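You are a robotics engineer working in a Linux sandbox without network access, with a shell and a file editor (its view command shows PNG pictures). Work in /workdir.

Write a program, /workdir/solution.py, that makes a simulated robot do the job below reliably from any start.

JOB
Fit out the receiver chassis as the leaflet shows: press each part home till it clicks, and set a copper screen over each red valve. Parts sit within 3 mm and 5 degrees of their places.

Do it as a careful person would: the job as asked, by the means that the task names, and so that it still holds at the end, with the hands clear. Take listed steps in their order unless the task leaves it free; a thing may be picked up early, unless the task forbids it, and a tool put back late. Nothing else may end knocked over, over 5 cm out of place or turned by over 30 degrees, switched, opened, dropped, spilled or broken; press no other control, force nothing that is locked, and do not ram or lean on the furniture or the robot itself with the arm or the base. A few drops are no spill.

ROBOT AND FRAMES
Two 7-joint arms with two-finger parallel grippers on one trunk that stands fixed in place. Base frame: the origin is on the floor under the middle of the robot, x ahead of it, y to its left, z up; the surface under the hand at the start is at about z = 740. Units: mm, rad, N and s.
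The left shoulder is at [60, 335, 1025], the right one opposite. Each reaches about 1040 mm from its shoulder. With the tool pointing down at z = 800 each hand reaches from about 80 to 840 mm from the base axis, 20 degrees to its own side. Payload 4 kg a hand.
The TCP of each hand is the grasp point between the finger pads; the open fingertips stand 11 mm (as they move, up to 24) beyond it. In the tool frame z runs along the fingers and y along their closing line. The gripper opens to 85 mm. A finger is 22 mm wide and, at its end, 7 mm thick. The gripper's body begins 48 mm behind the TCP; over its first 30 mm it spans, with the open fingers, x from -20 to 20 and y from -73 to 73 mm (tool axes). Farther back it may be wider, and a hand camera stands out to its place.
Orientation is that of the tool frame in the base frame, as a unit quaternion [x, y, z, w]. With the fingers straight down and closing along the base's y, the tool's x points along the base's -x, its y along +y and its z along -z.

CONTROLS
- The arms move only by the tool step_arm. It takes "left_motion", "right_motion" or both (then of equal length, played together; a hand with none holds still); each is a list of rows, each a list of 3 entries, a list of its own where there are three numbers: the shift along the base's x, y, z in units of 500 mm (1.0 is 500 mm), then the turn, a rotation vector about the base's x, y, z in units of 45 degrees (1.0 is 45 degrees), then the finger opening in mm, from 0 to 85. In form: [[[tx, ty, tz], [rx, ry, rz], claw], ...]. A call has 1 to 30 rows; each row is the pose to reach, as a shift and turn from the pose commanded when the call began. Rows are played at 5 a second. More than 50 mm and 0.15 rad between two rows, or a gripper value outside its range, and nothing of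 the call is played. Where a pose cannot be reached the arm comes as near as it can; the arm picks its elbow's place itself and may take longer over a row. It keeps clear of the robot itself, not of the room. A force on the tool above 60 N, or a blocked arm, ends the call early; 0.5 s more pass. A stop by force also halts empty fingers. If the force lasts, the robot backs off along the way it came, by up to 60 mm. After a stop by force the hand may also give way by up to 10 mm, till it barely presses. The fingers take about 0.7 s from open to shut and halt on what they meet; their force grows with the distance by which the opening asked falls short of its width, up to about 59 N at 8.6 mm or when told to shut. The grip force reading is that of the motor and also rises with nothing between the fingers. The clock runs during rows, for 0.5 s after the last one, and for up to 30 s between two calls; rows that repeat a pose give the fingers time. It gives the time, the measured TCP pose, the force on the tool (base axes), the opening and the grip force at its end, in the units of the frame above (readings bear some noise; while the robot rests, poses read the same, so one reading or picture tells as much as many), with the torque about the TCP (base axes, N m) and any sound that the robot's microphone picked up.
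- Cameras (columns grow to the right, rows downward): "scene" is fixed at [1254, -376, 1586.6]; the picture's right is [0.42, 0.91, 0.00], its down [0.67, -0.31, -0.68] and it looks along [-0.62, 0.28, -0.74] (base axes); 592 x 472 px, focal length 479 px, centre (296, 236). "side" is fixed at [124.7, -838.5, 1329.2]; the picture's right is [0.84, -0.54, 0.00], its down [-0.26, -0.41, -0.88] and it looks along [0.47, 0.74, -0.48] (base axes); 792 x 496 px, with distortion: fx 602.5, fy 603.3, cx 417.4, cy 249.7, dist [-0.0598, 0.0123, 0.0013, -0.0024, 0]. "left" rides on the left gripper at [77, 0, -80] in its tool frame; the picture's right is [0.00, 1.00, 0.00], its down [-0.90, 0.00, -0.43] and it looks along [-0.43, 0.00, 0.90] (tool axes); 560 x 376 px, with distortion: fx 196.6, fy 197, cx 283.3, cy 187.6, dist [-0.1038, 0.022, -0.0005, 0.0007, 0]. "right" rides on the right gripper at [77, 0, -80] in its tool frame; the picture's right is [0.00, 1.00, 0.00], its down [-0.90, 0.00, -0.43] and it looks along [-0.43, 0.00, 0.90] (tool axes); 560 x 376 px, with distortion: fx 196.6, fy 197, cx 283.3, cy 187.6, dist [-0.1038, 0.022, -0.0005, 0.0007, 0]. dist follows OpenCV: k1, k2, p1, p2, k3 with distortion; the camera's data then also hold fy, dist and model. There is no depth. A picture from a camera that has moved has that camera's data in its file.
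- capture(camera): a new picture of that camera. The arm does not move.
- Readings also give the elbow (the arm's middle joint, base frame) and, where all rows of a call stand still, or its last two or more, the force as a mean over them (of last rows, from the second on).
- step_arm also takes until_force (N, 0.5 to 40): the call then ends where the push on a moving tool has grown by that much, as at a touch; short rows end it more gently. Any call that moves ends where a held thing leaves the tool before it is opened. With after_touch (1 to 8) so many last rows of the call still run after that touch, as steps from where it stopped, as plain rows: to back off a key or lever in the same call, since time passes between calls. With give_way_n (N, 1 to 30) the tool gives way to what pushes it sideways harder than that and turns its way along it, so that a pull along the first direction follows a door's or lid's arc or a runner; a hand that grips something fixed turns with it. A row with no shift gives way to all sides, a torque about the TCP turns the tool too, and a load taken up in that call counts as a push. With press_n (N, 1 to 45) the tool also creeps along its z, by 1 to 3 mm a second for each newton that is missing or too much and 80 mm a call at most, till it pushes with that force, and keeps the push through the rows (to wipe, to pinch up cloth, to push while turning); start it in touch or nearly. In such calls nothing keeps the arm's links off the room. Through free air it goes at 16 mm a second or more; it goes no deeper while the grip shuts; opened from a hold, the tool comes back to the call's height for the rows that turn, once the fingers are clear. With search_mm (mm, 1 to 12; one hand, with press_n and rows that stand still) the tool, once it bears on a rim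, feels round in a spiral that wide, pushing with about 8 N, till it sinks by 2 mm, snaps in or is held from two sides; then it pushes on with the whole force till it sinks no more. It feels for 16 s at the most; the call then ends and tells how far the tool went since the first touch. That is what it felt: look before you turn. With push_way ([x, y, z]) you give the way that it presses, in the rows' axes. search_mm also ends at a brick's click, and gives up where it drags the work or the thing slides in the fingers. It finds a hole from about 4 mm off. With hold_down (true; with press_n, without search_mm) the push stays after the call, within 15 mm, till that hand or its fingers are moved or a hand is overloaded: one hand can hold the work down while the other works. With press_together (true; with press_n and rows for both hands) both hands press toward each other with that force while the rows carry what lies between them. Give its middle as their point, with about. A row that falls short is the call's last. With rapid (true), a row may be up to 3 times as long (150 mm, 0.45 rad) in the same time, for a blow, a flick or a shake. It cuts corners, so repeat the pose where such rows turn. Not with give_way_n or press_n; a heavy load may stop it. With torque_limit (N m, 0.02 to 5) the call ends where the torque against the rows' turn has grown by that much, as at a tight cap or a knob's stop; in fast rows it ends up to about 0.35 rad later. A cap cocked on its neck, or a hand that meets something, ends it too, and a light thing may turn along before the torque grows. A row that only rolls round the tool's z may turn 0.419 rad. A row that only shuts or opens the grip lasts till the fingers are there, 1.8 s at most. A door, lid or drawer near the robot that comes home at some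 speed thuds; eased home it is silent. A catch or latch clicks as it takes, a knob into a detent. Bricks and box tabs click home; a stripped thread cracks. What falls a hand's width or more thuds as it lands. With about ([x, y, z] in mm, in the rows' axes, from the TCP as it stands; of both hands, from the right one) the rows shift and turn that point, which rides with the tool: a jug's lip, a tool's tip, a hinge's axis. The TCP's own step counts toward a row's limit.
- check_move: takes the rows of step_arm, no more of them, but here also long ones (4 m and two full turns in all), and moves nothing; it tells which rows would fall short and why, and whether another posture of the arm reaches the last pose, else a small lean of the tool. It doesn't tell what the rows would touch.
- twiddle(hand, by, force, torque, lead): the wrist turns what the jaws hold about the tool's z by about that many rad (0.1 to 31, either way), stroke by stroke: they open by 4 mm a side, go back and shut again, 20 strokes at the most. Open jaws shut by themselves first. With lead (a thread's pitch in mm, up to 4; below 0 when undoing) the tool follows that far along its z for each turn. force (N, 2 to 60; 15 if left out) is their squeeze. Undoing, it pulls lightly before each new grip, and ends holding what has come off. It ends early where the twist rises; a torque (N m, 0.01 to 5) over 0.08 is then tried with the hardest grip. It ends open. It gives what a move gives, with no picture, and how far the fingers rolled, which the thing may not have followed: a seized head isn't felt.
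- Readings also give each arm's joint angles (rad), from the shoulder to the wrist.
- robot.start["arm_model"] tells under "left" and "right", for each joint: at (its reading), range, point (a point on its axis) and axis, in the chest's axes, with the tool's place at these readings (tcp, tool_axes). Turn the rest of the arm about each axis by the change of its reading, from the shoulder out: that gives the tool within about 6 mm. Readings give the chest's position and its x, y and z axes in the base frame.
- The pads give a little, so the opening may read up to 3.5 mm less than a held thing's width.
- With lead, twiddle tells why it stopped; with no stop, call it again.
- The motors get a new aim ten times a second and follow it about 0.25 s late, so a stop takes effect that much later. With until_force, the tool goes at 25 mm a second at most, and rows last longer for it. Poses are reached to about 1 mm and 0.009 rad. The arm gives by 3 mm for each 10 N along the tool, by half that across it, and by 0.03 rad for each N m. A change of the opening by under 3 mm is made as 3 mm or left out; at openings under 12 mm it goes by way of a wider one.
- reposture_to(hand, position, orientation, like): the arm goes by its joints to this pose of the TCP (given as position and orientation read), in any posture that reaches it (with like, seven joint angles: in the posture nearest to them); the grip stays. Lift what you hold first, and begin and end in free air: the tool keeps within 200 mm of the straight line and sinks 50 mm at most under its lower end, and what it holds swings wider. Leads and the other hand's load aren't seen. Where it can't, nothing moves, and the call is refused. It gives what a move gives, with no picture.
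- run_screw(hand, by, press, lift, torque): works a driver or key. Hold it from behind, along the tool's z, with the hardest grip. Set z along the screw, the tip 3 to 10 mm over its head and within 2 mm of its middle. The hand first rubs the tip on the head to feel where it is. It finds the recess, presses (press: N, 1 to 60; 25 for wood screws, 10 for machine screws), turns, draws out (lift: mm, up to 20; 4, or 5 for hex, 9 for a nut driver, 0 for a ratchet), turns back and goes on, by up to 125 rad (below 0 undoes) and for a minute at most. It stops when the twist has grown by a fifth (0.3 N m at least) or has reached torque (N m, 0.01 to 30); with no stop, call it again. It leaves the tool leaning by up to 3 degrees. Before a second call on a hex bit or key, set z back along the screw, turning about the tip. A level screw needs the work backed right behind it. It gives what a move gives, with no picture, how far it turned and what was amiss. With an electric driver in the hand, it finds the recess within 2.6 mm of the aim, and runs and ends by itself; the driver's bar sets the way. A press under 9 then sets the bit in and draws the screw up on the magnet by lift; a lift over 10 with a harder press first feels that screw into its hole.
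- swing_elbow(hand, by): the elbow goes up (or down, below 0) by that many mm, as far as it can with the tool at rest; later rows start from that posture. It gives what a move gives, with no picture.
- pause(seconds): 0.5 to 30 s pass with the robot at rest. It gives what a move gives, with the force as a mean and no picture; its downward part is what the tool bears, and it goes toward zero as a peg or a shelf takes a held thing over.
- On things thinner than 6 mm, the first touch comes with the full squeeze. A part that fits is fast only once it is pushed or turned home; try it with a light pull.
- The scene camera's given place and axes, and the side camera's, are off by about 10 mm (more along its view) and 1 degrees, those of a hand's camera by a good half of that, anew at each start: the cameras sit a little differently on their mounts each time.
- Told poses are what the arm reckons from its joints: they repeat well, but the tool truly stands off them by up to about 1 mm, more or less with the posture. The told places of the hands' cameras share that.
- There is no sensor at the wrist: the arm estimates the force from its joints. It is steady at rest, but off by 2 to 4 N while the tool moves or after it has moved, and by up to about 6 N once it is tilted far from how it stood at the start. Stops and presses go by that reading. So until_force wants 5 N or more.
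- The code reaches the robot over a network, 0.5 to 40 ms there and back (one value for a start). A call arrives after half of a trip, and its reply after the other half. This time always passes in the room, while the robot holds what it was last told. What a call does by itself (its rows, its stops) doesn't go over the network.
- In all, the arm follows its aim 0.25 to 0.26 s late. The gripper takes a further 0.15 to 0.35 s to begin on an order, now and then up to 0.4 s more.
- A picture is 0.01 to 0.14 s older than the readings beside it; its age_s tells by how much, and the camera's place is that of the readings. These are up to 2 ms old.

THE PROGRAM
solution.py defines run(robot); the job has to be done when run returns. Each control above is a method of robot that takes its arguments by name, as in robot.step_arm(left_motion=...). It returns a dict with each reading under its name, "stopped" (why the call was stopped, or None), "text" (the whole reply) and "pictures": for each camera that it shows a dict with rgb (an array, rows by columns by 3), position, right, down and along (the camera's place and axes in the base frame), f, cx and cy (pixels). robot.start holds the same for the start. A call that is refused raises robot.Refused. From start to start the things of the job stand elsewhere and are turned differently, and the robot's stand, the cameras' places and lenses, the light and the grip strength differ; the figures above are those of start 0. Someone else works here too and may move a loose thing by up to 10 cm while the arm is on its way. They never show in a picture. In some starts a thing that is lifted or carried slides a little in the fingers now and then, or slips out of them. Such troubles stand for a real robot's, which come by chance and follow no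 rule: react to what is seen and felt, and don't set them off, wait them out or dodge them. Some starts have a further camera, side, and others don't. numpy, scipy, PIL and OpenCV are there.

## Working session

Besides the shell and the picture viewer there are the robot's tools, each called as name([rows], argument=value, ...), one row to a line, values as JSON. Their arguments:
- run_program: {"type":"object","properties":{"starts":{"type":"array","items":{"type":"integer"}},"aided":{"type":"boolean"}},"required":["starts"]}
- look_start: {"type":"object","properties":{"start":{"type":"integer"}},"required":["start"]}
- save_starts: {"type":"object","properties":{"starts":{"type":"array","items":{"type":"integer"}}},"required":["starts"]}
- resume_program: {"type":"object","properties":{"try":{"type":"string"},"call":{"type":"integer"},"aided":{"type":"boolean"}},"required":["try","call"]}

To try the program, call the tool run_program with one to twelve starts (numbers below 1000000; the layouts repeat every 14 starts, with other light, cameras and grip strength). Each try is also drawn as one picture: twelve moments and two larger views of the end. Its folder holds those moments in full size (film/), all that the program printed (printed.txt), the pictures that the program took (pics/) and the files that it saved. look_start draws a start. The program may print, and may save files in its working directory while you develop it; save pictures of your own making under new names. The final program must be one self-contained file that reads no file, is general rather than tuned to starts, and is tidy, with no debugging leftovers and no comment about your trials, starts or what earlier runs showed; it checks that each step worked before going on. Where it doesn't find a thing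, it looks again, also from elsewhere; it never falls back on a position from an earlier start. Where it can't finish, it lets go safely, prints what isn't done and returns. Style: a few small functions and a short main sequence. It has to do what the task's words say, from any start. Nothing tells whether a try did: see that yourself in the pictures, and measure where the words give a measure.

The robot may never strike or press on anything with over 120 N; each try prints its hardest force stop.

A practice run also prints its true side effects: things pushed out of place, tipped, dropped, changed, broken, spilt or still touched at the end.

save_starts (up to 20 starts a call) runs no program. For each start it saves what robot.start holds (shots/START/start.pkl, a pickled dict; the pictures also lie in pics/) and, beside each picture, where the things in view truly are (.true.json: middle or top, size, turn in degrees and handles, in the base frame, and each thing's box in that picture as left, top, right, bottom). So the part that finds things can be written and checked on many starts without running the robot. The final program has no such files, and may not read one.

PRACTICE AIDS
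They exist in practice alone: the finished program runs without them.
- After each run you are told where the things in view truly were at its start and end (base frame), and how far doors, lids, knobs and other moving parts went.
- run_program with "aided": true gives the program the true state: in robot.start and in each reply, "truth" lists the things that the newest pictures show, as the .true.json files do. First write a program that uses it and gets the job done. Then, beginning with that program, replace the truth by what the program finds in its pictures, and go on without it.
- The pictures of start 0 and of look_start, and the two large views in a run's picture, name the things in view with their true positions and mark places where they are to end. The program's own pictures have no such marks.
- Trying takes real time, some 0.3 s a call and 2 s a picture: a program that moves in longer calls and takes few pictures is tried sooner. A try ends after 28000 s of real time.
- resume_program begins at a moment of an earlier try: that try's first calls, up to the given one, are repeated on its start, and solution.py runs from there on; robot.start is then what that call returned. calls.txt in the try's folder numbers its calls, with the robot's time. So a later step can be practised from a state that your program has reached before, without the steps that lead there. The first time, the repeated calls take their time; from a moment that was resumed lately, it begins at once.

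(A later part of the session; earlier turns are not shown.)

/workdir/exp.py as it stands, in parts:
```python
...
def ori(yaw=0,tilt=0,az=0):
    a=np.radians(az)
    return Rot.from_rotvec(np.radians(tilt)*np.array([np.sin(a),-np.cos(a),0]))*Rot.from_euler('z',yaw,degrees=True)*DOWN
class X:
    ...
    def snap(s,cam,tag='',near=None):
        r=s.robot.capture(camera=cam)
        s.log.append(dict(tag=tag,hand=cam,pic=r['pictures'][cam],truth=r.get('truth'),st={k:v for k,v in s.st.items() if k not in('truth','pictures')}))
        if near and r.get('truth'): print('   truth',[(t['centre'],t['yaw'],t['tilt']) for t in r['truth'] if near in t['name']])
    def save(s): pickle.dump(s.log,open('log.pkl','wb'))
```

run_program(starts=[0,14,28,42], aided=true)

```text
start 0: the program ran to its end; ended at 71 s after 22 calls; force stops 0; side effects: none; picture: runs/006_start0/film.png
truly, at the start (base frame, mm): copper screen middle [576.0, 466.0, 777.0], turned 17.0 degrees; copper screen middle [790.0, -95.0, 777.0], turned -154.0 degrees; green coil middle [731.0, 169.0, 763.0], turned -134.0 degrees; blue coil middle [570.0, 367.0, 763.0], turned 173.0 degrees; red valve middle [682.0, 275.0, 763.0], turned -1.0 degrees; red valve middle [627.0, 200.0, 790.0], turned -90.0 degrees; gold valve middle [534.0, -353.0, 763.0], turned -11.0 degrees; clear valve middle [661.0, 476.0, 755.0], turned 126.0 degrees; clear valve middle [585.0, -462.0, 763.0], turned 108.0 degrees; square filter can middle [627.0, 275.0, 782.0], turned -90.0 degrees; square filter can middle [627.0, -375.0, 782.0], turned -90.0 degrees; smoothing capacitor middle [869.0, -417.0, 755.0], turned 11.0 degrees; smoothing capacitor middle [477.0, -201.0, 755.0], turned 108.0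 degrees; large knob middle [797.0, 44.0, 751.0], turned 148.0 degrees; small knob middle [766.0, 373.0, 759.0], turned -175.0 degrees; small knob middle [735.0, -527.0, 751.0], turned -36.0 degrees
truly, at the end (base frame, mm): copper screen middle [576.0, 466.0, 777.0], turned 17.0 degrees; copper screen middle [790.0, -95.0, 777.0], turned -154.0 degrees; green coil middle [731.0, 169.0, 763.0], turned -134.0 degrees; blue coil middle [570.0, 367.0, 763.0], turned 173.0 degrees; red valve middle [682.0, 275.0, 763.0], turned -1.0 degrees; red valve middle [627.0, 200.0, 790.0], turned -90.0 degrees; gold valve middle [534.0, -353.0, 763.0], turned -11.0 degrees; clear valve middle [661.0, 476.0, 755.0], turned 126.0 degrees; clear valve middle [585.0, -462.0, 763.0], turned 108.0 degrees; square filter can middle [627.0, 275.0, 782.0], turned -90.0 degrees; square filter can middle [627.0, -375.0, 782.0], turned -90.0 degrees; smoothing capacitor middle [869.0, -417.0, 755.0], turned 11.0 degrees; smoothing capacitor middle [477.0, -201.0, 755.0], turned 108.0 degrees; large knob middle [797.0, 44.0, 751.0], turned 148.0 degrees; small knob middle [766.0, 373.0, 759.0], turned -175.0 degrees; small knob middle [735.0, -527.0, 751.0], turned -36.0 degrees
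00. 200. 980.] -> [599.8, 199.7, 980.2] dR [-2.  1. -3.] F [-0.1, -0.1, -0.6] T [0.1, 0.01, -0.13] w 85.0 0.0 None 24.4 {}
    swivel -0.42 [0.586, 0.695, 0.703, 1.192, -0.435, 1.401, -2.021]
rep left [ 0.53  0.63 -0.51  1.88  1.81  1.01  0.88] -> [ 0.56  0.64 -0.47  1.87  1.82  0.99  0.87] sw 0.3 0.32 dq 2.89 t 9.1 wall 21.0 [600.1, 0.6, 979.8] None [0.1, 2.6, 0.1]
 left [600.   0. 920.] -> [599.8, 0.5, 920.1] dR [-1. -4.  2.] F [-0.3, 2.9, 0.3] T [-0.12, 0.19, -0.38] w 85.0 0.1 None 34.4 {}
    swivel 0.34 [0.585, 0.757, -0.438, 1.911, 1.953, 1.045, 0.689]
 left [600.   0. 980.] -> [599.7, -0.2, 979.7] dR [ 0. -2.  0.] F [-1.3, 2.8, -0.1] T [0.04, -0.14, -0.66] w 85.0 0.1 None 35.3 {}
    swivel 0.32 [0.565, 0.632, -0.461, 1.869, 1.813, 0.986, 0.867]
rep left [ 0.53  0.63 -0.51  1.88 -1.33 -1.01 -2.26] -> [ 0.56  0.63 -0.47  1.87 -1.33 -0.99 -2.27] sw 0.3 0.32 dq 3.15 t 11.9 wall 25.2 [599.8, -0.6, 980.2] None [-0.2, 1.7, 1.2]
 left [600.   0. 920.] -> [599.9, 0.4, 919.3] dR [ 4. -2.  0.] F [0.2, 2.0, 0.2] T [0.03, 0.11, -0.32] w 85.0 0.0 None 48.1 {}
    swivel 0.35 [0.578, 0.761, -0.449, 1.909, -1.19, -1.049, -2.443]
 left [600.   0. 980.] -> [600.1, -0.5, 980.0] dR [3. 2. 2.] F [0.6, 2.3, 0.3] T [0.0, 0.22, -0.61] w 85.0 0.0 None 49.0 {}
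    swivel 0.32 [0.559, 0.634, -0.473, 1.866, -1.333, -0.993, -2.262]
rep left [ 0.53  0.63 -0.51  1.88 -1.33 -1.01  0.88] -> [ 0.55  0.64 -0.48  1.87 -1.33 -0.99  0.87] sw 0.3 0.33 dq 3.14 t 9.8 wall 20.5 [600.0, -0.1, 980.3] None [-1.0, 2.6, 1.1]
 left [600.   0. 920.] -> [599.9, 0.0, 919.6] dR [-3. -0.  1.] F [-1.7, 1.8, 0.5] T [0.03, 0.0, -0.23] w 85.0 0.1 None 59.7 {}
    swivel 0.34 [0.581, 0.757, -0.442, 1.909, -1.19, -1.042, 0.689]
 left [600.   0. 980.] -> [599.7, -0.4, 980.6] dR [-5.  3.  1.] F [0.7, 2.6, -0.3] T [0.03, 0.11, -0.53] w 85.0 0.1 None 60.6 {}
    swivel 0.33 [0.548, 0.634, -0.485, 1.869, -1.33, -0.993, 0.874]
rep left [-0.8   0.93 -1.26  1.12  0.87  1.61  1.34] -> [-0.77  0.92 -1.19  1.1   0.83  1.57  1.37] sw 1.0 0.99 dq 2.57 t 8.1 wall 20.1 [599.8, 499.9, 979.9] None [0.1, 0.1, -0.5]
 left [600. 500. 920.] -> [600.2, 500.6, 919.7] dR [ 1. -1. -3.] F [-0.5, 0.0, 0.6] T [-0.01, 0.07, 0.16] w 85.0 0.0 None 69.7 {}
    swivel 0.99 [-0.791, 0.988, -1.164, 1.215, 0.885, 1.452, 1.314]
 left [600. 500. 980.] -> [599.8, 499.8, 980.3] dR [-0. -3. -3.] F [-0.2, 0.4, -1.9] T [0.0, -0.06, 0.09] w 85.0 0.0 None 70.6 {}
    swivel 0.99 [-0.77, 0.92, -1.18, 1.103, 0.827, 1.569, 1.372]
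wall 9690.440515756607

start 14: the program ran to its end; ended at 71 s after 22 calls; force stops 0; side effects: none; picture: runs/006_start14/film.png
truly, at the start (base frame, mm): copper screen middle [576.0, 466.0, 777.0], turned 17.0 degrees; copper screen middle [790.0, -95.0, 777.0], turned -154.0 degrees; green coil middle [731.0, 169.0, 763.0], turned -134.0 degrees; blue coil middle [570.0, 367.0, 763.0], turned 173.0 degrees; red valve middle [682.0, 275.0, 763.0], turned -1.0 degrees; red valve middle [627.0, 200.0, 790.0], turned -90.0 degrees; gold valve middle [534.0, -353.0, 763.0], turned -11.0 degrees; clear valve middle [661.0, 476.0, 755.0], turned 126.0 degrees; clear valve middle [585.0, -462.0, 763.0], turned 108.0 degrees; square filter can middle [627.0, 275.0, 782.0], turned -90.0 degrees; square filter can middle [627.0, -375.0, 782.0], turned -90.0 degrees; smoothing capacitor middle [869.0, -417.0, 755.0], turned 11.0 degrees; smoothing capacitor middle [477.0, -201.0, 755.0], turned 108.0 degrees; large knob middle [797.0, 44.0, 751.0], turned 148.0 degrees; small knob middle [766.0, 373.0, 759.0], turned -175.0 degrees; small knob middle [735.0, -527.0, 751.0], turned -36.0 degrees
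truly, at the end (base frame, mm): copper screen middle [576.0, 466.0, 777.0], turned 17.0 degrees; copper screen middle [790.0, -95.0, 777.0], turned -154.0 degrees; green coil middle [731.0, 169.0, 763.0], turned -134.0 degrees; blue coil middle [570.0, 367.0, 763.0], turned 173.0 degrees; red valve middle [682.0, 275.0, 763.0], turned -1.0 degrees; red valve middle [627.0, 200.0, 790.0], turned -90.0 degrees; gold valve middle [534.0, -353.0, 763.0], turned -11.0 degrees; clear valve middle [661.0, 476.0, 755.0], turned 126.0 degrees; clear valve middle [585.0, -462.0, 763.0], turned 108.0 degrees; square filter can middle [627.0, 275.0, 782.0], turned -90.0 degrees; square filter can middle [627.0, -375.0, 782.0], turned -90.0 degrees; smoothing capacitor middle [869.0, -417.0, 755.0], turned 11.0 degrees; smoothing capacitor middle [477.0, -201.0, 755.0], turned 108.0 degrees; large knob middle [797.0, 44.0, 751.0], turned 148.0 degrees; small knob middle [766.0, 373.0, 759.0], turned -175.0 degrees; small knob middle [735.0, -527.0, 751.0], turned -36.0 degrees
600. 200. 980.] -> [600.2, 200.3, 979.8] dR [-3. -1. -2.] F [0.4, -0.1, -1.6] T [-0.05, -0.04, -0.16] w 85.1 0.1 None 24.2 {}
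    swivel -0.42 [0.586, 0.695, 0.703, 1.194, -0.435, 1.398, -2.023]
rep left [ 0.53  0.63 -0.51  1.88  1.81  1.01  0.88] -> [ 0.56  0.63 -0.46  1.87  1.81  0.99  0.87] sw 0.3 0.32 dq 2.89 t 9.0 wall 19.9 [599.7, 0.8, 980.0] None [0.1, 2.2, 0.9]
 left [600.   0. 920.] -> [600.1, 0.1, 920.0] dR [ 1. -4. -2.] F [1.3, 1.8, 1.8] T [0.04, 0.22, -0.57] w 85.1 0.2 None 34.1 {}
    swivel 0.35 [0.576, 0.761, -0.45, 1.909, 1.955, 1.049, 0.696]
 left [600.   0. 980.] -> [599.9, 0.3, 980.3] dR [ 1. -0. -2.] F [0.8, 1.6, 1.2] T [0.09, 0.01, -0.57] w 85.1 0.1 None 35.1 {}
    swivel 0.32 [0.555, 0.632, -0.475, 1.869, 1.815, 0.99, 0.873]
rep left [ 0.53  0.63 -0.51  1.88 -1.33 -1.01 -2.26] -> [ 0.56  0.63 -0.46  1.87 -1.33 -0.98 -2.27] sw 0.3 0.32 dq 3.15 t 12.0 wall 25.8 [600.2, 0.4, 979.8] None [1.0, 1.7, 1.7]
 left [600.   0. 920.] -> [600.3, -0.2, 919.8] dR [ 3. -0. -1.] F [0.4, 2.0, 1.8] T [0.02, 0.09, -0.38] w 85.1 0.1 None 48.0 {}
    swivel 0.35 [0.576, 0.759, -0.45, 1.908, -1.19, -1.047, -2.442]
 left [600.   0. 980.] -> [600.3, -0.1, 980.0] dR [0. 3. 0.] F [0.3, 2.0, 1.0] T [-0.05, 0.0, -0.57] w 85.1 0.0 None 48.9 {}
    swivel 0.32 [0.555, 0.632, -0.475, 1.869, -1.33, -0.99, -2.267]
rep left [ 0.53  0.63 -0.51  1.88 -1.33 -1.01  0.88] -> [ 0.55  0.63 -0.47  1.87 -1.32 -0.99  0.87] sw 0.3 0.32 dq 3.14 t 9.8 wall 19.8 [600.7, -0.4, 980.3] None [1.1, 1.9, 1.5]
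 left [600.   0. 920.] -> [599.7, -0.2, 919.8] dR [-2. -0. -4.] F [0.0, 1.5, 1.4] T [0.01, -0.03, -0.33] w 85.1 0.0 None 59.6 {}
    swivel 0.35 [0.569, 0.759, -0.457, 1.911, -1.183, -1.047, 0.695]
 left [600.   0. 980.] -> [600.0, 0.6, 979.8] dR [-1.  2. -3.] F [0.4, 2.5, 1.3] T [-0.16, -0.15, -0.66] w 85.1 0.0 None 60.5 {}
    swivel 0.32 [0.553, 0.63, -0.473, 1.873, -1.325, -0.986, 0.869]
rep left [-0.8   0.93 -1.26  1.12  0.87  1.61  1.34] -> [-0.77  0.93 -1.19  1.1   0.84  1.58  1.37] sw 1.0 1.0 dq 2.56 t 8.2 wall 16.6 [599.6, 500.1, 979.5] None [1.3, -0.8, -0.9]
 left [600. 500. 920.] -> [600.2, 499.6, 919.9] dR [-0. -0.  3.] F [0.8, 0.2, -0.1] T [-0.22, -0.1, -0.04] w 85.1 0.1 None 69.6 {}
    swivel 0.97 [-0.785, 0.981, -1.147, 1.213, 0.869, 1.445, 1.318]
 left [600. 500. 980.] -> [599.7, 499.9, 980.3] dR [-0. -3.  1.] F [1.0, -0.4, -0.6] T [-0.05, -0.02, -0.03] w 85.1 0.0 None 70.5 {}
    swivel 0.99 [-0.77, 0.922, -1.183, 1.101, 0.829, 1.574, 1.367]
wall 9684.592082977295

start 28: the program ran to its end; ended at 71 s after 22 calls; force stops 0; side effects: none; picture: runs/006_start28/film.png
truly, at the start (base frame, mm): copper screen middle [576.0, 466.0, 777.0], turned 17.0 degrees; copper screen middle [790.0, -95.0, 777.0], turned -154.0 degrees; green coil middle [731.0, 169.0, 763.0], turned -134.0 degrees; blue coil middle [570.0, 367.0, 763.0], turned 173.0 degrees; red valve middle [682.0, 275.0, 763.0], turned -1.0 degrees; red valve middle [627.0, 200.0, 790.0], turned -90.0 degrees; gold valve middle [534.0, -353.0, 763.0], turned -11.0 degrees; clear valve middle [661.0, 476.0, 755.0], turned 126.0 degrees; clear valve middle [585.0, -462.0, 763.0], turned 108.0 degrees; square filter can middle [627.0, 275.0, 782.0], turned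 -90.0 degrees; square filter can middle [627.0, -375.0, 782.0], turned -90.0 degrees; smoothing capacitor middle [869.0, -417.0, 755.0], turned 11.0 degrees; smoothing capacitor middle [477.0, -201.0, 755.0], turned 108.0 degrees; large knob middle [797.0, 44.0, 751.0], turned 148.0 degrees; small knob middle [766.0, 373.0, 759.0], turned -175.0 degrees; small knob middle [735.0, -527.0, 751.0], turned -36.0 degrees
truly, at the end (base frame, mm): copper screen middle [576.0, 466.0, 777.0], turned 17.0 degrees; copper screen middle [790.0, -95.0, 777.0], turned -154.0 degrees; green coil middle [731.0, 169.0, 763.0], turned -134.0 degrees; blue coil middle [570.0, 367.0, 763.0], turned 173.0 degrees; red valve middle [682.0, 275.0, 763.0], turned -1.0 degrees; red valve middle [627.0, 200.0, 790.0], turned -90.0 degrees; gold valve middle [534.0, -353.0, 763.0], turned -11.0 degrees; clear valve middle [661.0, 476.0, 755.0], turned 126.0 degrees; clear valve middle [585.0, -462.0, 763.0], turned 108.0 degrees; square filter can middle [627.0, 275.0, 782.0], turned -90.0 degrees; square filter can middle [627.0, -375.0, 782.0], turned -90.0 degrees; smoothing capacitor middle [869.0, -417.0, 755.0], turned 11.0 degrees; smoothing capacitor middle [477.0, -201.0, 755.0], turned 108.0 degrees; large knob middle [797.0, 44.0, 751.0], turned 148.0 degrees; small knob middle [766.0, 373.0, 759.0], turned -175.0 degrees; small knob middle [735.0, -527.0, 751.0], turned -36.0 degrees
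 200. 980.] -> [599.6, 200.5, 980.0] dR [-4. -2.  2.] F [0.2, -1.1, -0.7] T [0.01, 0.1, -0.29] w 85.3 0.1 None 24.9 {}
    swivel -0.42 [0.583, 0.689, 0.695, 1.196, -0.428, 1.395, -2.028]
rep left [ 0.53  0.63 -0.51  1.88  1.81  1.01  0.88] -> [ 0.55  0.63 -0.48  1.87  1.81  0.99  0.87] sw 0.3 0.33 dq 2.9 t 9.0 wall 20.3 [600.5, 0.2, 980.2] None [1.8, -0.1, 0.3]
 left [600.   0. 920.] -> [600.2, 0.2, 919.5] dR [-5. -2.  4.] F [0.1, -0.2, 0.3] T [-0.24, 0.07, -0.01] w 85.3 0.2 None 34.8 {}
    swivel 0.34 [0.583, 0.759, -0.442, 1.906, 1.95, 1.042, 0.689]
 left [600.   0. 980.] -> [599.7, 0.4, 979.8] dR [-1.  2.  2.] F [1.5, -0.9, -0.3] T [-0.04, 0.01, -0.15] w 85.3 0.0 None 35.7 {}
    swivel 0.32 [0.562, 0.63, -0.464, 1.868, 1.806, 0.986, 0.873]
rep left [ 0.53  0.63 -0.51  1.88 -1.33 -1.01 -2.26] -> [ 0.56  0.63 -0.47  1.87 -1.32 -0.98 -2.27] sw 0.3 0.32 dq 3.14 t 11.9 wall 24.8 [599.8, -0.2, 979.7] None [0.8, -1.1, 0.2]
 left [600.   0. 920.] -> [599.4, -0.7, 919.7] dR [ 1. -2. -6.] F [1.7, -1.3, 1.7] T [-0.02, 0.28, -0.03] w 85.3 0.2 None 48.5 {}
    swivel 0.35 [0.576, 0.759, -0.45, 1.913, -1.183, -1.047, -2.447]
 left [600.   0. 980.] -> [600.0, 0.6, 980.3] dR [ 2.  2. -3.] F [1.0, -0.2, -0.3] T [-0.05, 0.12, -0.05] w 85.3 0.0 None 49.5 {}
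    swivel 0.32 [0.553, 0.63, -0.473, 1.873, -1.323, -0.986, -2.269]
rep left [ 0.53  0.63 -0.51  1.88 -1.33 -1.01  0.88] -> [ 0.56  0.64 -0.47  1.87 -1.33 -1.    0.87] sw 0.3 0.32 dq 3.14 t 9.7 wall 18.7 [599.6, 0.1, 980.4] None [1.2, -0.6, 0.3]
 left [600.   0. 920.] -> [599.8, 0.1, 919.6] dR [ 1. -0. -2.] F [2.7, -0.4, 0.3] T [-0.27, 0.13, 0.07] w 85.3 0.1 None 60.2 {}
    swivel 0.35 [0.571, 0.761, -0.457, 1.911, -1.185, -1.051, 0.698]
 left [600.   0. 980.] -> [599.6, 0.0, 979.9] dR [ 1. -0. -2.] F [1.2, -0.2, 0.0] T [-0.3, 0.0, -0.15] w 85.3 0.1 None 61.1 {}
    swivel 0.32 [0.555, 0.632, -0.473, 1.873, -1.326, -0.991, 0.871]
rep left [-0.8   0.93 -1.26  1.12  0.87  1.61  1.34] -> [-0.77  0.93 -1.19  1.1   0.83  1.58  1.37] sw 1.0 1.0 dq 2.57 t 8.2 wall 16.6 [599.4, 500.3, 979.8] None [1.6, -0.9, 0.6]
 left [600. 500. 920.] -> [600.0, 500.5, 920.1] dR [-3.  0.  0.] F [0.5, -1.2, 1.6] T [0.01, 0.1, 0.09] w 85.3 0.0 None 70.2 {}
    swivel 0.97 [-0.787, 0.981, -1.147, 1.211, 0.866, 1.445, 1.325]
 left [600. 500. 980.] -> [599.9, 500.0, 981.0] dR [-4. -1.  0.] F [2.0, 0.5, -0.6] T [-0.22, 0.31, -0.07] w 85.3 0.1 None 71.1 {}
    swivel 1.0 [-0.771, 0.927, -1.192, 1.096, 0.836, 1.58, 1.368]
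wall 9686.243252038956

start 42: the program ran to its end; ended at 71 s after 22 calls; force stops 0; side effects: none; picture: runs/006_start42/film.png
truly, at the start (base frame, mm): copper screen middle [576.0, 466.0, 777.0], turned 17.0 degrees; copper screen middle [790.0, -95.0, 777.0], turned -154.0 degrees; green coil middle [731.0, 169.0, 763.0], turned -134.0 degrees; blue coil middle [570.0, 367.0, 763.0], turned 173.0 degrees; red valve middle [682.0, 275.0, 763.0], turned -1.0 degrees; red valve middle [627.0, 200.0, 790.0], turned -90.0 degrees; gold valve middle [534.0, -353.0, 763.0], turned -11.0 degrees; clear valve middle [661.0, 476.0, 755.0], turned 126.0 degrees; clear valve middle [585.0, -462.0, 763.0], turned 108.0 degrees; square filter can middle [627.0, 275.0, 782.0], turned -90.0 degrees; square filter can middle [627.0, -375.0, 782.0], turned -90.0 degrees; smoothing capacitor middle [869.0, -417.0, 755.0], turned 11.0 degrees; smoothing capacitor middle [477.0, -201.0, 755.0], turned 108.0 degrees; large knob middle [797.0, 44.0, 751.0], turned 148.0 degrees; small knob middle [766.0, 373.0, 759.0], turned -175.0 degrees; small knob middle [735.0, -527.0, 751.0], turned -36.0 degrees
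truly, at the end (base frame, mm): copper screen middle [576.0, 466.0, 777.0], turned 17.0 degrees; copper screen middle [790.0, -95.0, 777.0], turned -154.0 degrees; green coil middle [731.0, 169.0, 763.0], turned -134.0 degrees; blue coil middle [570.0, 367.0, 763.0], turned 173.0 degrees; red valve middle [682.0, 275.0, 763.0], turned -1.0 degrees; red valve middle [627.0, 200.0, 790.0], turned -90.0 degrees; gold valve middle [534.0, -353.0, 763.0], turned -11.0 degrees; clear valve middle [661.0, 476.0, 755.0], turned 126.0 degrees; clear valve middle [585.0, -462.0, 763.0], turned 108.0 degrees; square filter can middle [627.0, 275.0, 782.0], turned -90.0 degrees; square filter can middle [627.0, -375.0, 782.0], turned -90.0 degrees; smoothing capacitor middle [869.0, -417.0, 755.0], turned 11.0 degrees; smoothing capacitor middle [477.0, -201.0, 755.0], turned 108.0 degrees; large knob middle [797.0, 44.0, 751.0], turned 148.0 degrees; small knob middle [766.0, 373.0, 759.0], turned -175.0 degrees; small knob middle [735.0, -527.0, 751.0], turned -36.0 degrees
.] -> [599.6, 200.6, 979.9] dR [ 4. -0. -2.] F [-0.6, 0.1, -0.8] T [-0.14, -0.12, 0.12] w 85.1 0.0 None 24.6 {}
    swivel -0.42 [0.585, 0.693, 0.695, 1.192, -0.424, 1.398, -2.03]
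rep left [ 0.53  0.63 -0.51  1.88  1.81  1.01  0.88] -> [ 0.55  0.64 -0.48  1.87  1.81  1.    0.88] sw 0.3 0.33 dq 2.91 t 9.0 wall 20.1 [600.0, -0.0, 980.3] None [-1.5, 1.0, 0.1]
 left [600.   0. 920.] -> [599.6, 0.0, 920.3] dR [ 2. -0.  1.] F [-1.9, 1.9, 0.7] T [-0.19, 0.4, -0.12] w 85.1 0.1 None 34.5 {}
    swivel 0.34 [0.579, 0.757, -0.447, 1.908, 1.948, 1.045, 0.7]
 left [600.   0. 980.] -> [600.5, -0.3, 980.1] dR [2. 2. 1.] F [-1.9, 0.7, -1.7] T [-0.32, -0.05, -0.05] w 85.1 0.1 None 35.4 {}
    swivel 0.32 [0.56, 0.632, -0.469, 1.864, 1.806, 0.988, 0.88]
rep left [ 0.53  0.63 -0.51  1.88 -1.33 -1.01 -2.26] -> [ 0.56  0.64 -0.48  1.87 -1.32 -1.   -2.28] sw 0.3 0.33 dq 3.16 t 11.9 wall 25.0 [600.2, -0.2, 979.9] None [-2.9, 0.9, -0.6]
 left [600.   0. 920.] -> [600.2, -0.6, 919.6] dR [-3. -4.  1.] F [-3.5, 1.0, 0.2] T [-0.31, -0.07, -0.07] w 85.1 0.0 None 48.2 {}
    swivel 0.34 [0.583, 0.761, -0.44, 1.911, -1.183, -1.047, -2.459]
 left [600.   0. 980.] -> [599.4, -0.1, 979.9] dR [-2. -2. -4.] F [-1.9, 0.8, -1.1] T [-0.41, -0.1, -0.32] w 85.1 0.1 None 49.2 {}
    swivel 0.32 [0.562, 0.63, -0.464, 1.874, -1.323, -0.986, -2.279]
rep left [ 0.53  0.63 -0.51  1.88 -1.33 -1.01  0.88] -> [ 0.55  0.64 -0.48  1.87 -1.32 -1.    0.86] sw 0.3 0.33 dq 3.14 t 9.7 wall 19.5 [599.4, -0.2, 980.0] None [-2.6, 1.3, -0.6]
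 left [600.   0. 920.] -> [599.8, 0.1, 919.6] dR [-4. -4.  2.] F [-2.9, 0.3, 0.2] T [-0.2, 0.27, -0.02] w 85.1 0.1 None 59.8 {}
    swivel 0.34 [0.583, 0.759, -0.44, 1.911, -1.187, -1.047, 0.682]
 left [600.   0. 980.] -> [599.8, 0.4, 980.1] dR [ 2. -0.  1.] F [-3.0, 1.1, -0.8] T [-0.19, -0.1, -0.04] w 85.1 0.0 None 60.9 {}
    swivel 0.33 [0.553, 0.634, -0.478, 1.869, -1.328, -0.997, 0.873]
rep left [-0.8   0.93 -1.26  1.12  0.87  1.61  1.34] -> [-0.77  0.93 -1.19  1.1   0.84  1.58  1.37] sw 1.0 1.0 dq 2.58 t 8.1 wall 15.6 [599.5, 500.5, 979.3] None [-0.7, -0.1, 0.1]
 left [600. 500. 920.] -> [600.4, 499.8, 920.3] dR [ 1.  1. -1.] F [0.4, 0.2, 0.2] T [0.03, 0.09, 0.09] w 85.1 0.1 None 69.8 {}
    swivel 0.98 [-0.784, 0.981, -1.147, 1.208, 0.867, 1.449, 1.325]
 left [600. 500. 980.] -> [599.7, 500.1, 980.2] dR [-1. -1. -1.] F [-0.4, 0.3, 0.1] T [-0.02, -0.07, -0.09] w 85.1 0.1 None 70.8 {}
    swivel 0.99 [-0.768, 0.923, -1.183, 1.098, 0.831, 1.576, 1.372]
wall 9686.86253118515
```

```bash
cd /workdir
cat > solution.py <<'E'
import sys; sys.path.insert(0,'/workdir')
from exp import *
from kin import *
O=np.array([642,-50.3,0])
def run(robot):
    x=X(robot); k=int(os.getcwd().split('start')[-1])//14
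    log=open('log.txt','w'); so=sys.stdout; sys.stdout=log
    go=x.go
    def say(*a): print(*a,file=so)
    def tr(r,h,tag,t): say(tag,np.round(np.array(r[h+'_position'])-t,1),'F',r[h+'_wrist_force'],r.get('heard'),r['stopped'],round(r['time_s'],1))
    def probe(h,t,z0,z1,offs,R=None):
        for off in offs:
            o=np.array([*off,0.])
            go(h,t+o+[0,0,z0],R,hold=1)
            r=go(h,t+o+[0,0,z1],step=3,until_force=9); tr(r,h,f'off{off}',t)
            go(h,d=[0,0,z0-r[h+'_position'][2]])
    def search(h,t,z0,off,n=20,mm=6,R=None):
        o=np.array([*off,0.])
        go(h,t+o+[0,0,z0],R,hold=1); t0=x.st['time_s']
        r=go(h,d=[0,0,0],hold=4,press_n=n,search_mm=mm,push_way=[0,0,-1]); tr(r,h,f'search{off} {r["time_s"]-t0:.1f}s',t)
        say('   ',[l for l in r['text'].split('\n') if not l.startswith(('left','right','chest','time'))][:4])
        return r
    def finish(h,w,name):
        go(h,d=[0,0,3]); go(h,claw=w,hold=2); go(h,d=[0,0,60]); x.snap('side'); 
        say([(t['centre'],t['yaw'],t['tilt']) for t in x.log[-1]['truth'] if name in t['name']])
    if k in(0,1,4,5):
        h='left'; go('right',[420,-330,1050])
        go(h,[627,200,930],ori(90),claw=50); go(h,[627,200,820],hold=1); go(h,claw=0); go(h,[627,200,900],hold=1)
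        t=O+[0,90,0]; go(h,t+[0,0,900])   # bottom is 72 under tcp: seated at 856, rim at 865
        if k==0:
            probe(h,t,870,858,[(0,4),(0,3),(0,2),(0,1),(0,-1),(0,-2),(0,-3),(3,0),(2,0),(-2,0),(-3,0)])
            search(h,t,868,(0,0))
        if k==1: search(h,t,868,(2,3))
        if k==5:
            R=Rot.from_euler('y',5,degrees=True)*ori(90)
            search(h,t+[72*np.sin(np.radians(5)),0,0],869,(0,0),R=R)
        if k==4: search(h,t,868,(0,0),mm=3)
        finish(h,50,'red')
        if k in(4,1):
            go(h,[642,40,960],ori(0,20,0),claw=65); go(h,[790,-95,900],ori(0,30,-25)); go(h,[790,-95,797],hold=1); r=go(h,claw=0); tr(r,h,'screen w%s'%r['left_grip_width'],0)
            go(h,[790,-95,950]); go(h,t+[0,0,950])  # bottom 57 under tcp; dome top 868 -> 925
            if k==4:
                probe(h,t,930,835,[(0,8),(0,5),(0,3),(0,0)])
            search(h,t,865,(0,0) if k==4 else (2,0),n=15)
            finish(h,70,'screen')
    if k in (2,6):
        h='left'; go('right',[420,-330,1050])
        go(h,[627,275,930],ori(90),claw=50); go(h,[627,275,804],hold=1); go(h,claw=0); go(h,[627,275,900],hold=1)
        t=O+[0,30,0]; go(h,t+[0,0,900])   # bottom 56 under tcp: seated 840, rim 846
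        if k==2:
            probe(h,t,852,842,[(0,4),(0,3),(0,2),(0,1),(0,-1),(0,-2),(0,-3),(3,0),(2,0),(-2,0),(-3,0)])
            for a in (8,5,3): say('yaw',a); probe(h,t,852,842,[(0,0)],ori(90+a))
            search(h,t,850,(0,0),R=ori(90))
        else: search(h,t,850,(2,-3),R=ori(92))
        finish(h,50,'can')
    if k in (3,7):
        h='right'; go('left',[420,330,1050])
        R=ori(-45,0,0)
        go(h,[735,-527,900],R,claw=50); go(h,[735,-527,769],hold=1); r=go(h,claw=0); tr(r,h,'knob w%s'%r['right_grip_width'],0); go(h,[735,-527,900],hold=1)
        t=O+[-67,-46.5,0]; go(h,t+[0,0,900])   # bottom 29 under tcp: shaft tip 829
        if k==3:
            probe(h,t,835,820,[(0,6),(0,4),(0,3),(0,2),(0,1),(0,-1),(0,-2),(0,-3),(3,0),(2,0),(-2,0),(-3,0)])
            search(h,t,832,(0,0))
        else: search(h,t,832,(2,-3))
        finish(h,50,'small')
    x.save(); sys.stdout=so
E
```

```text
(no output)
```

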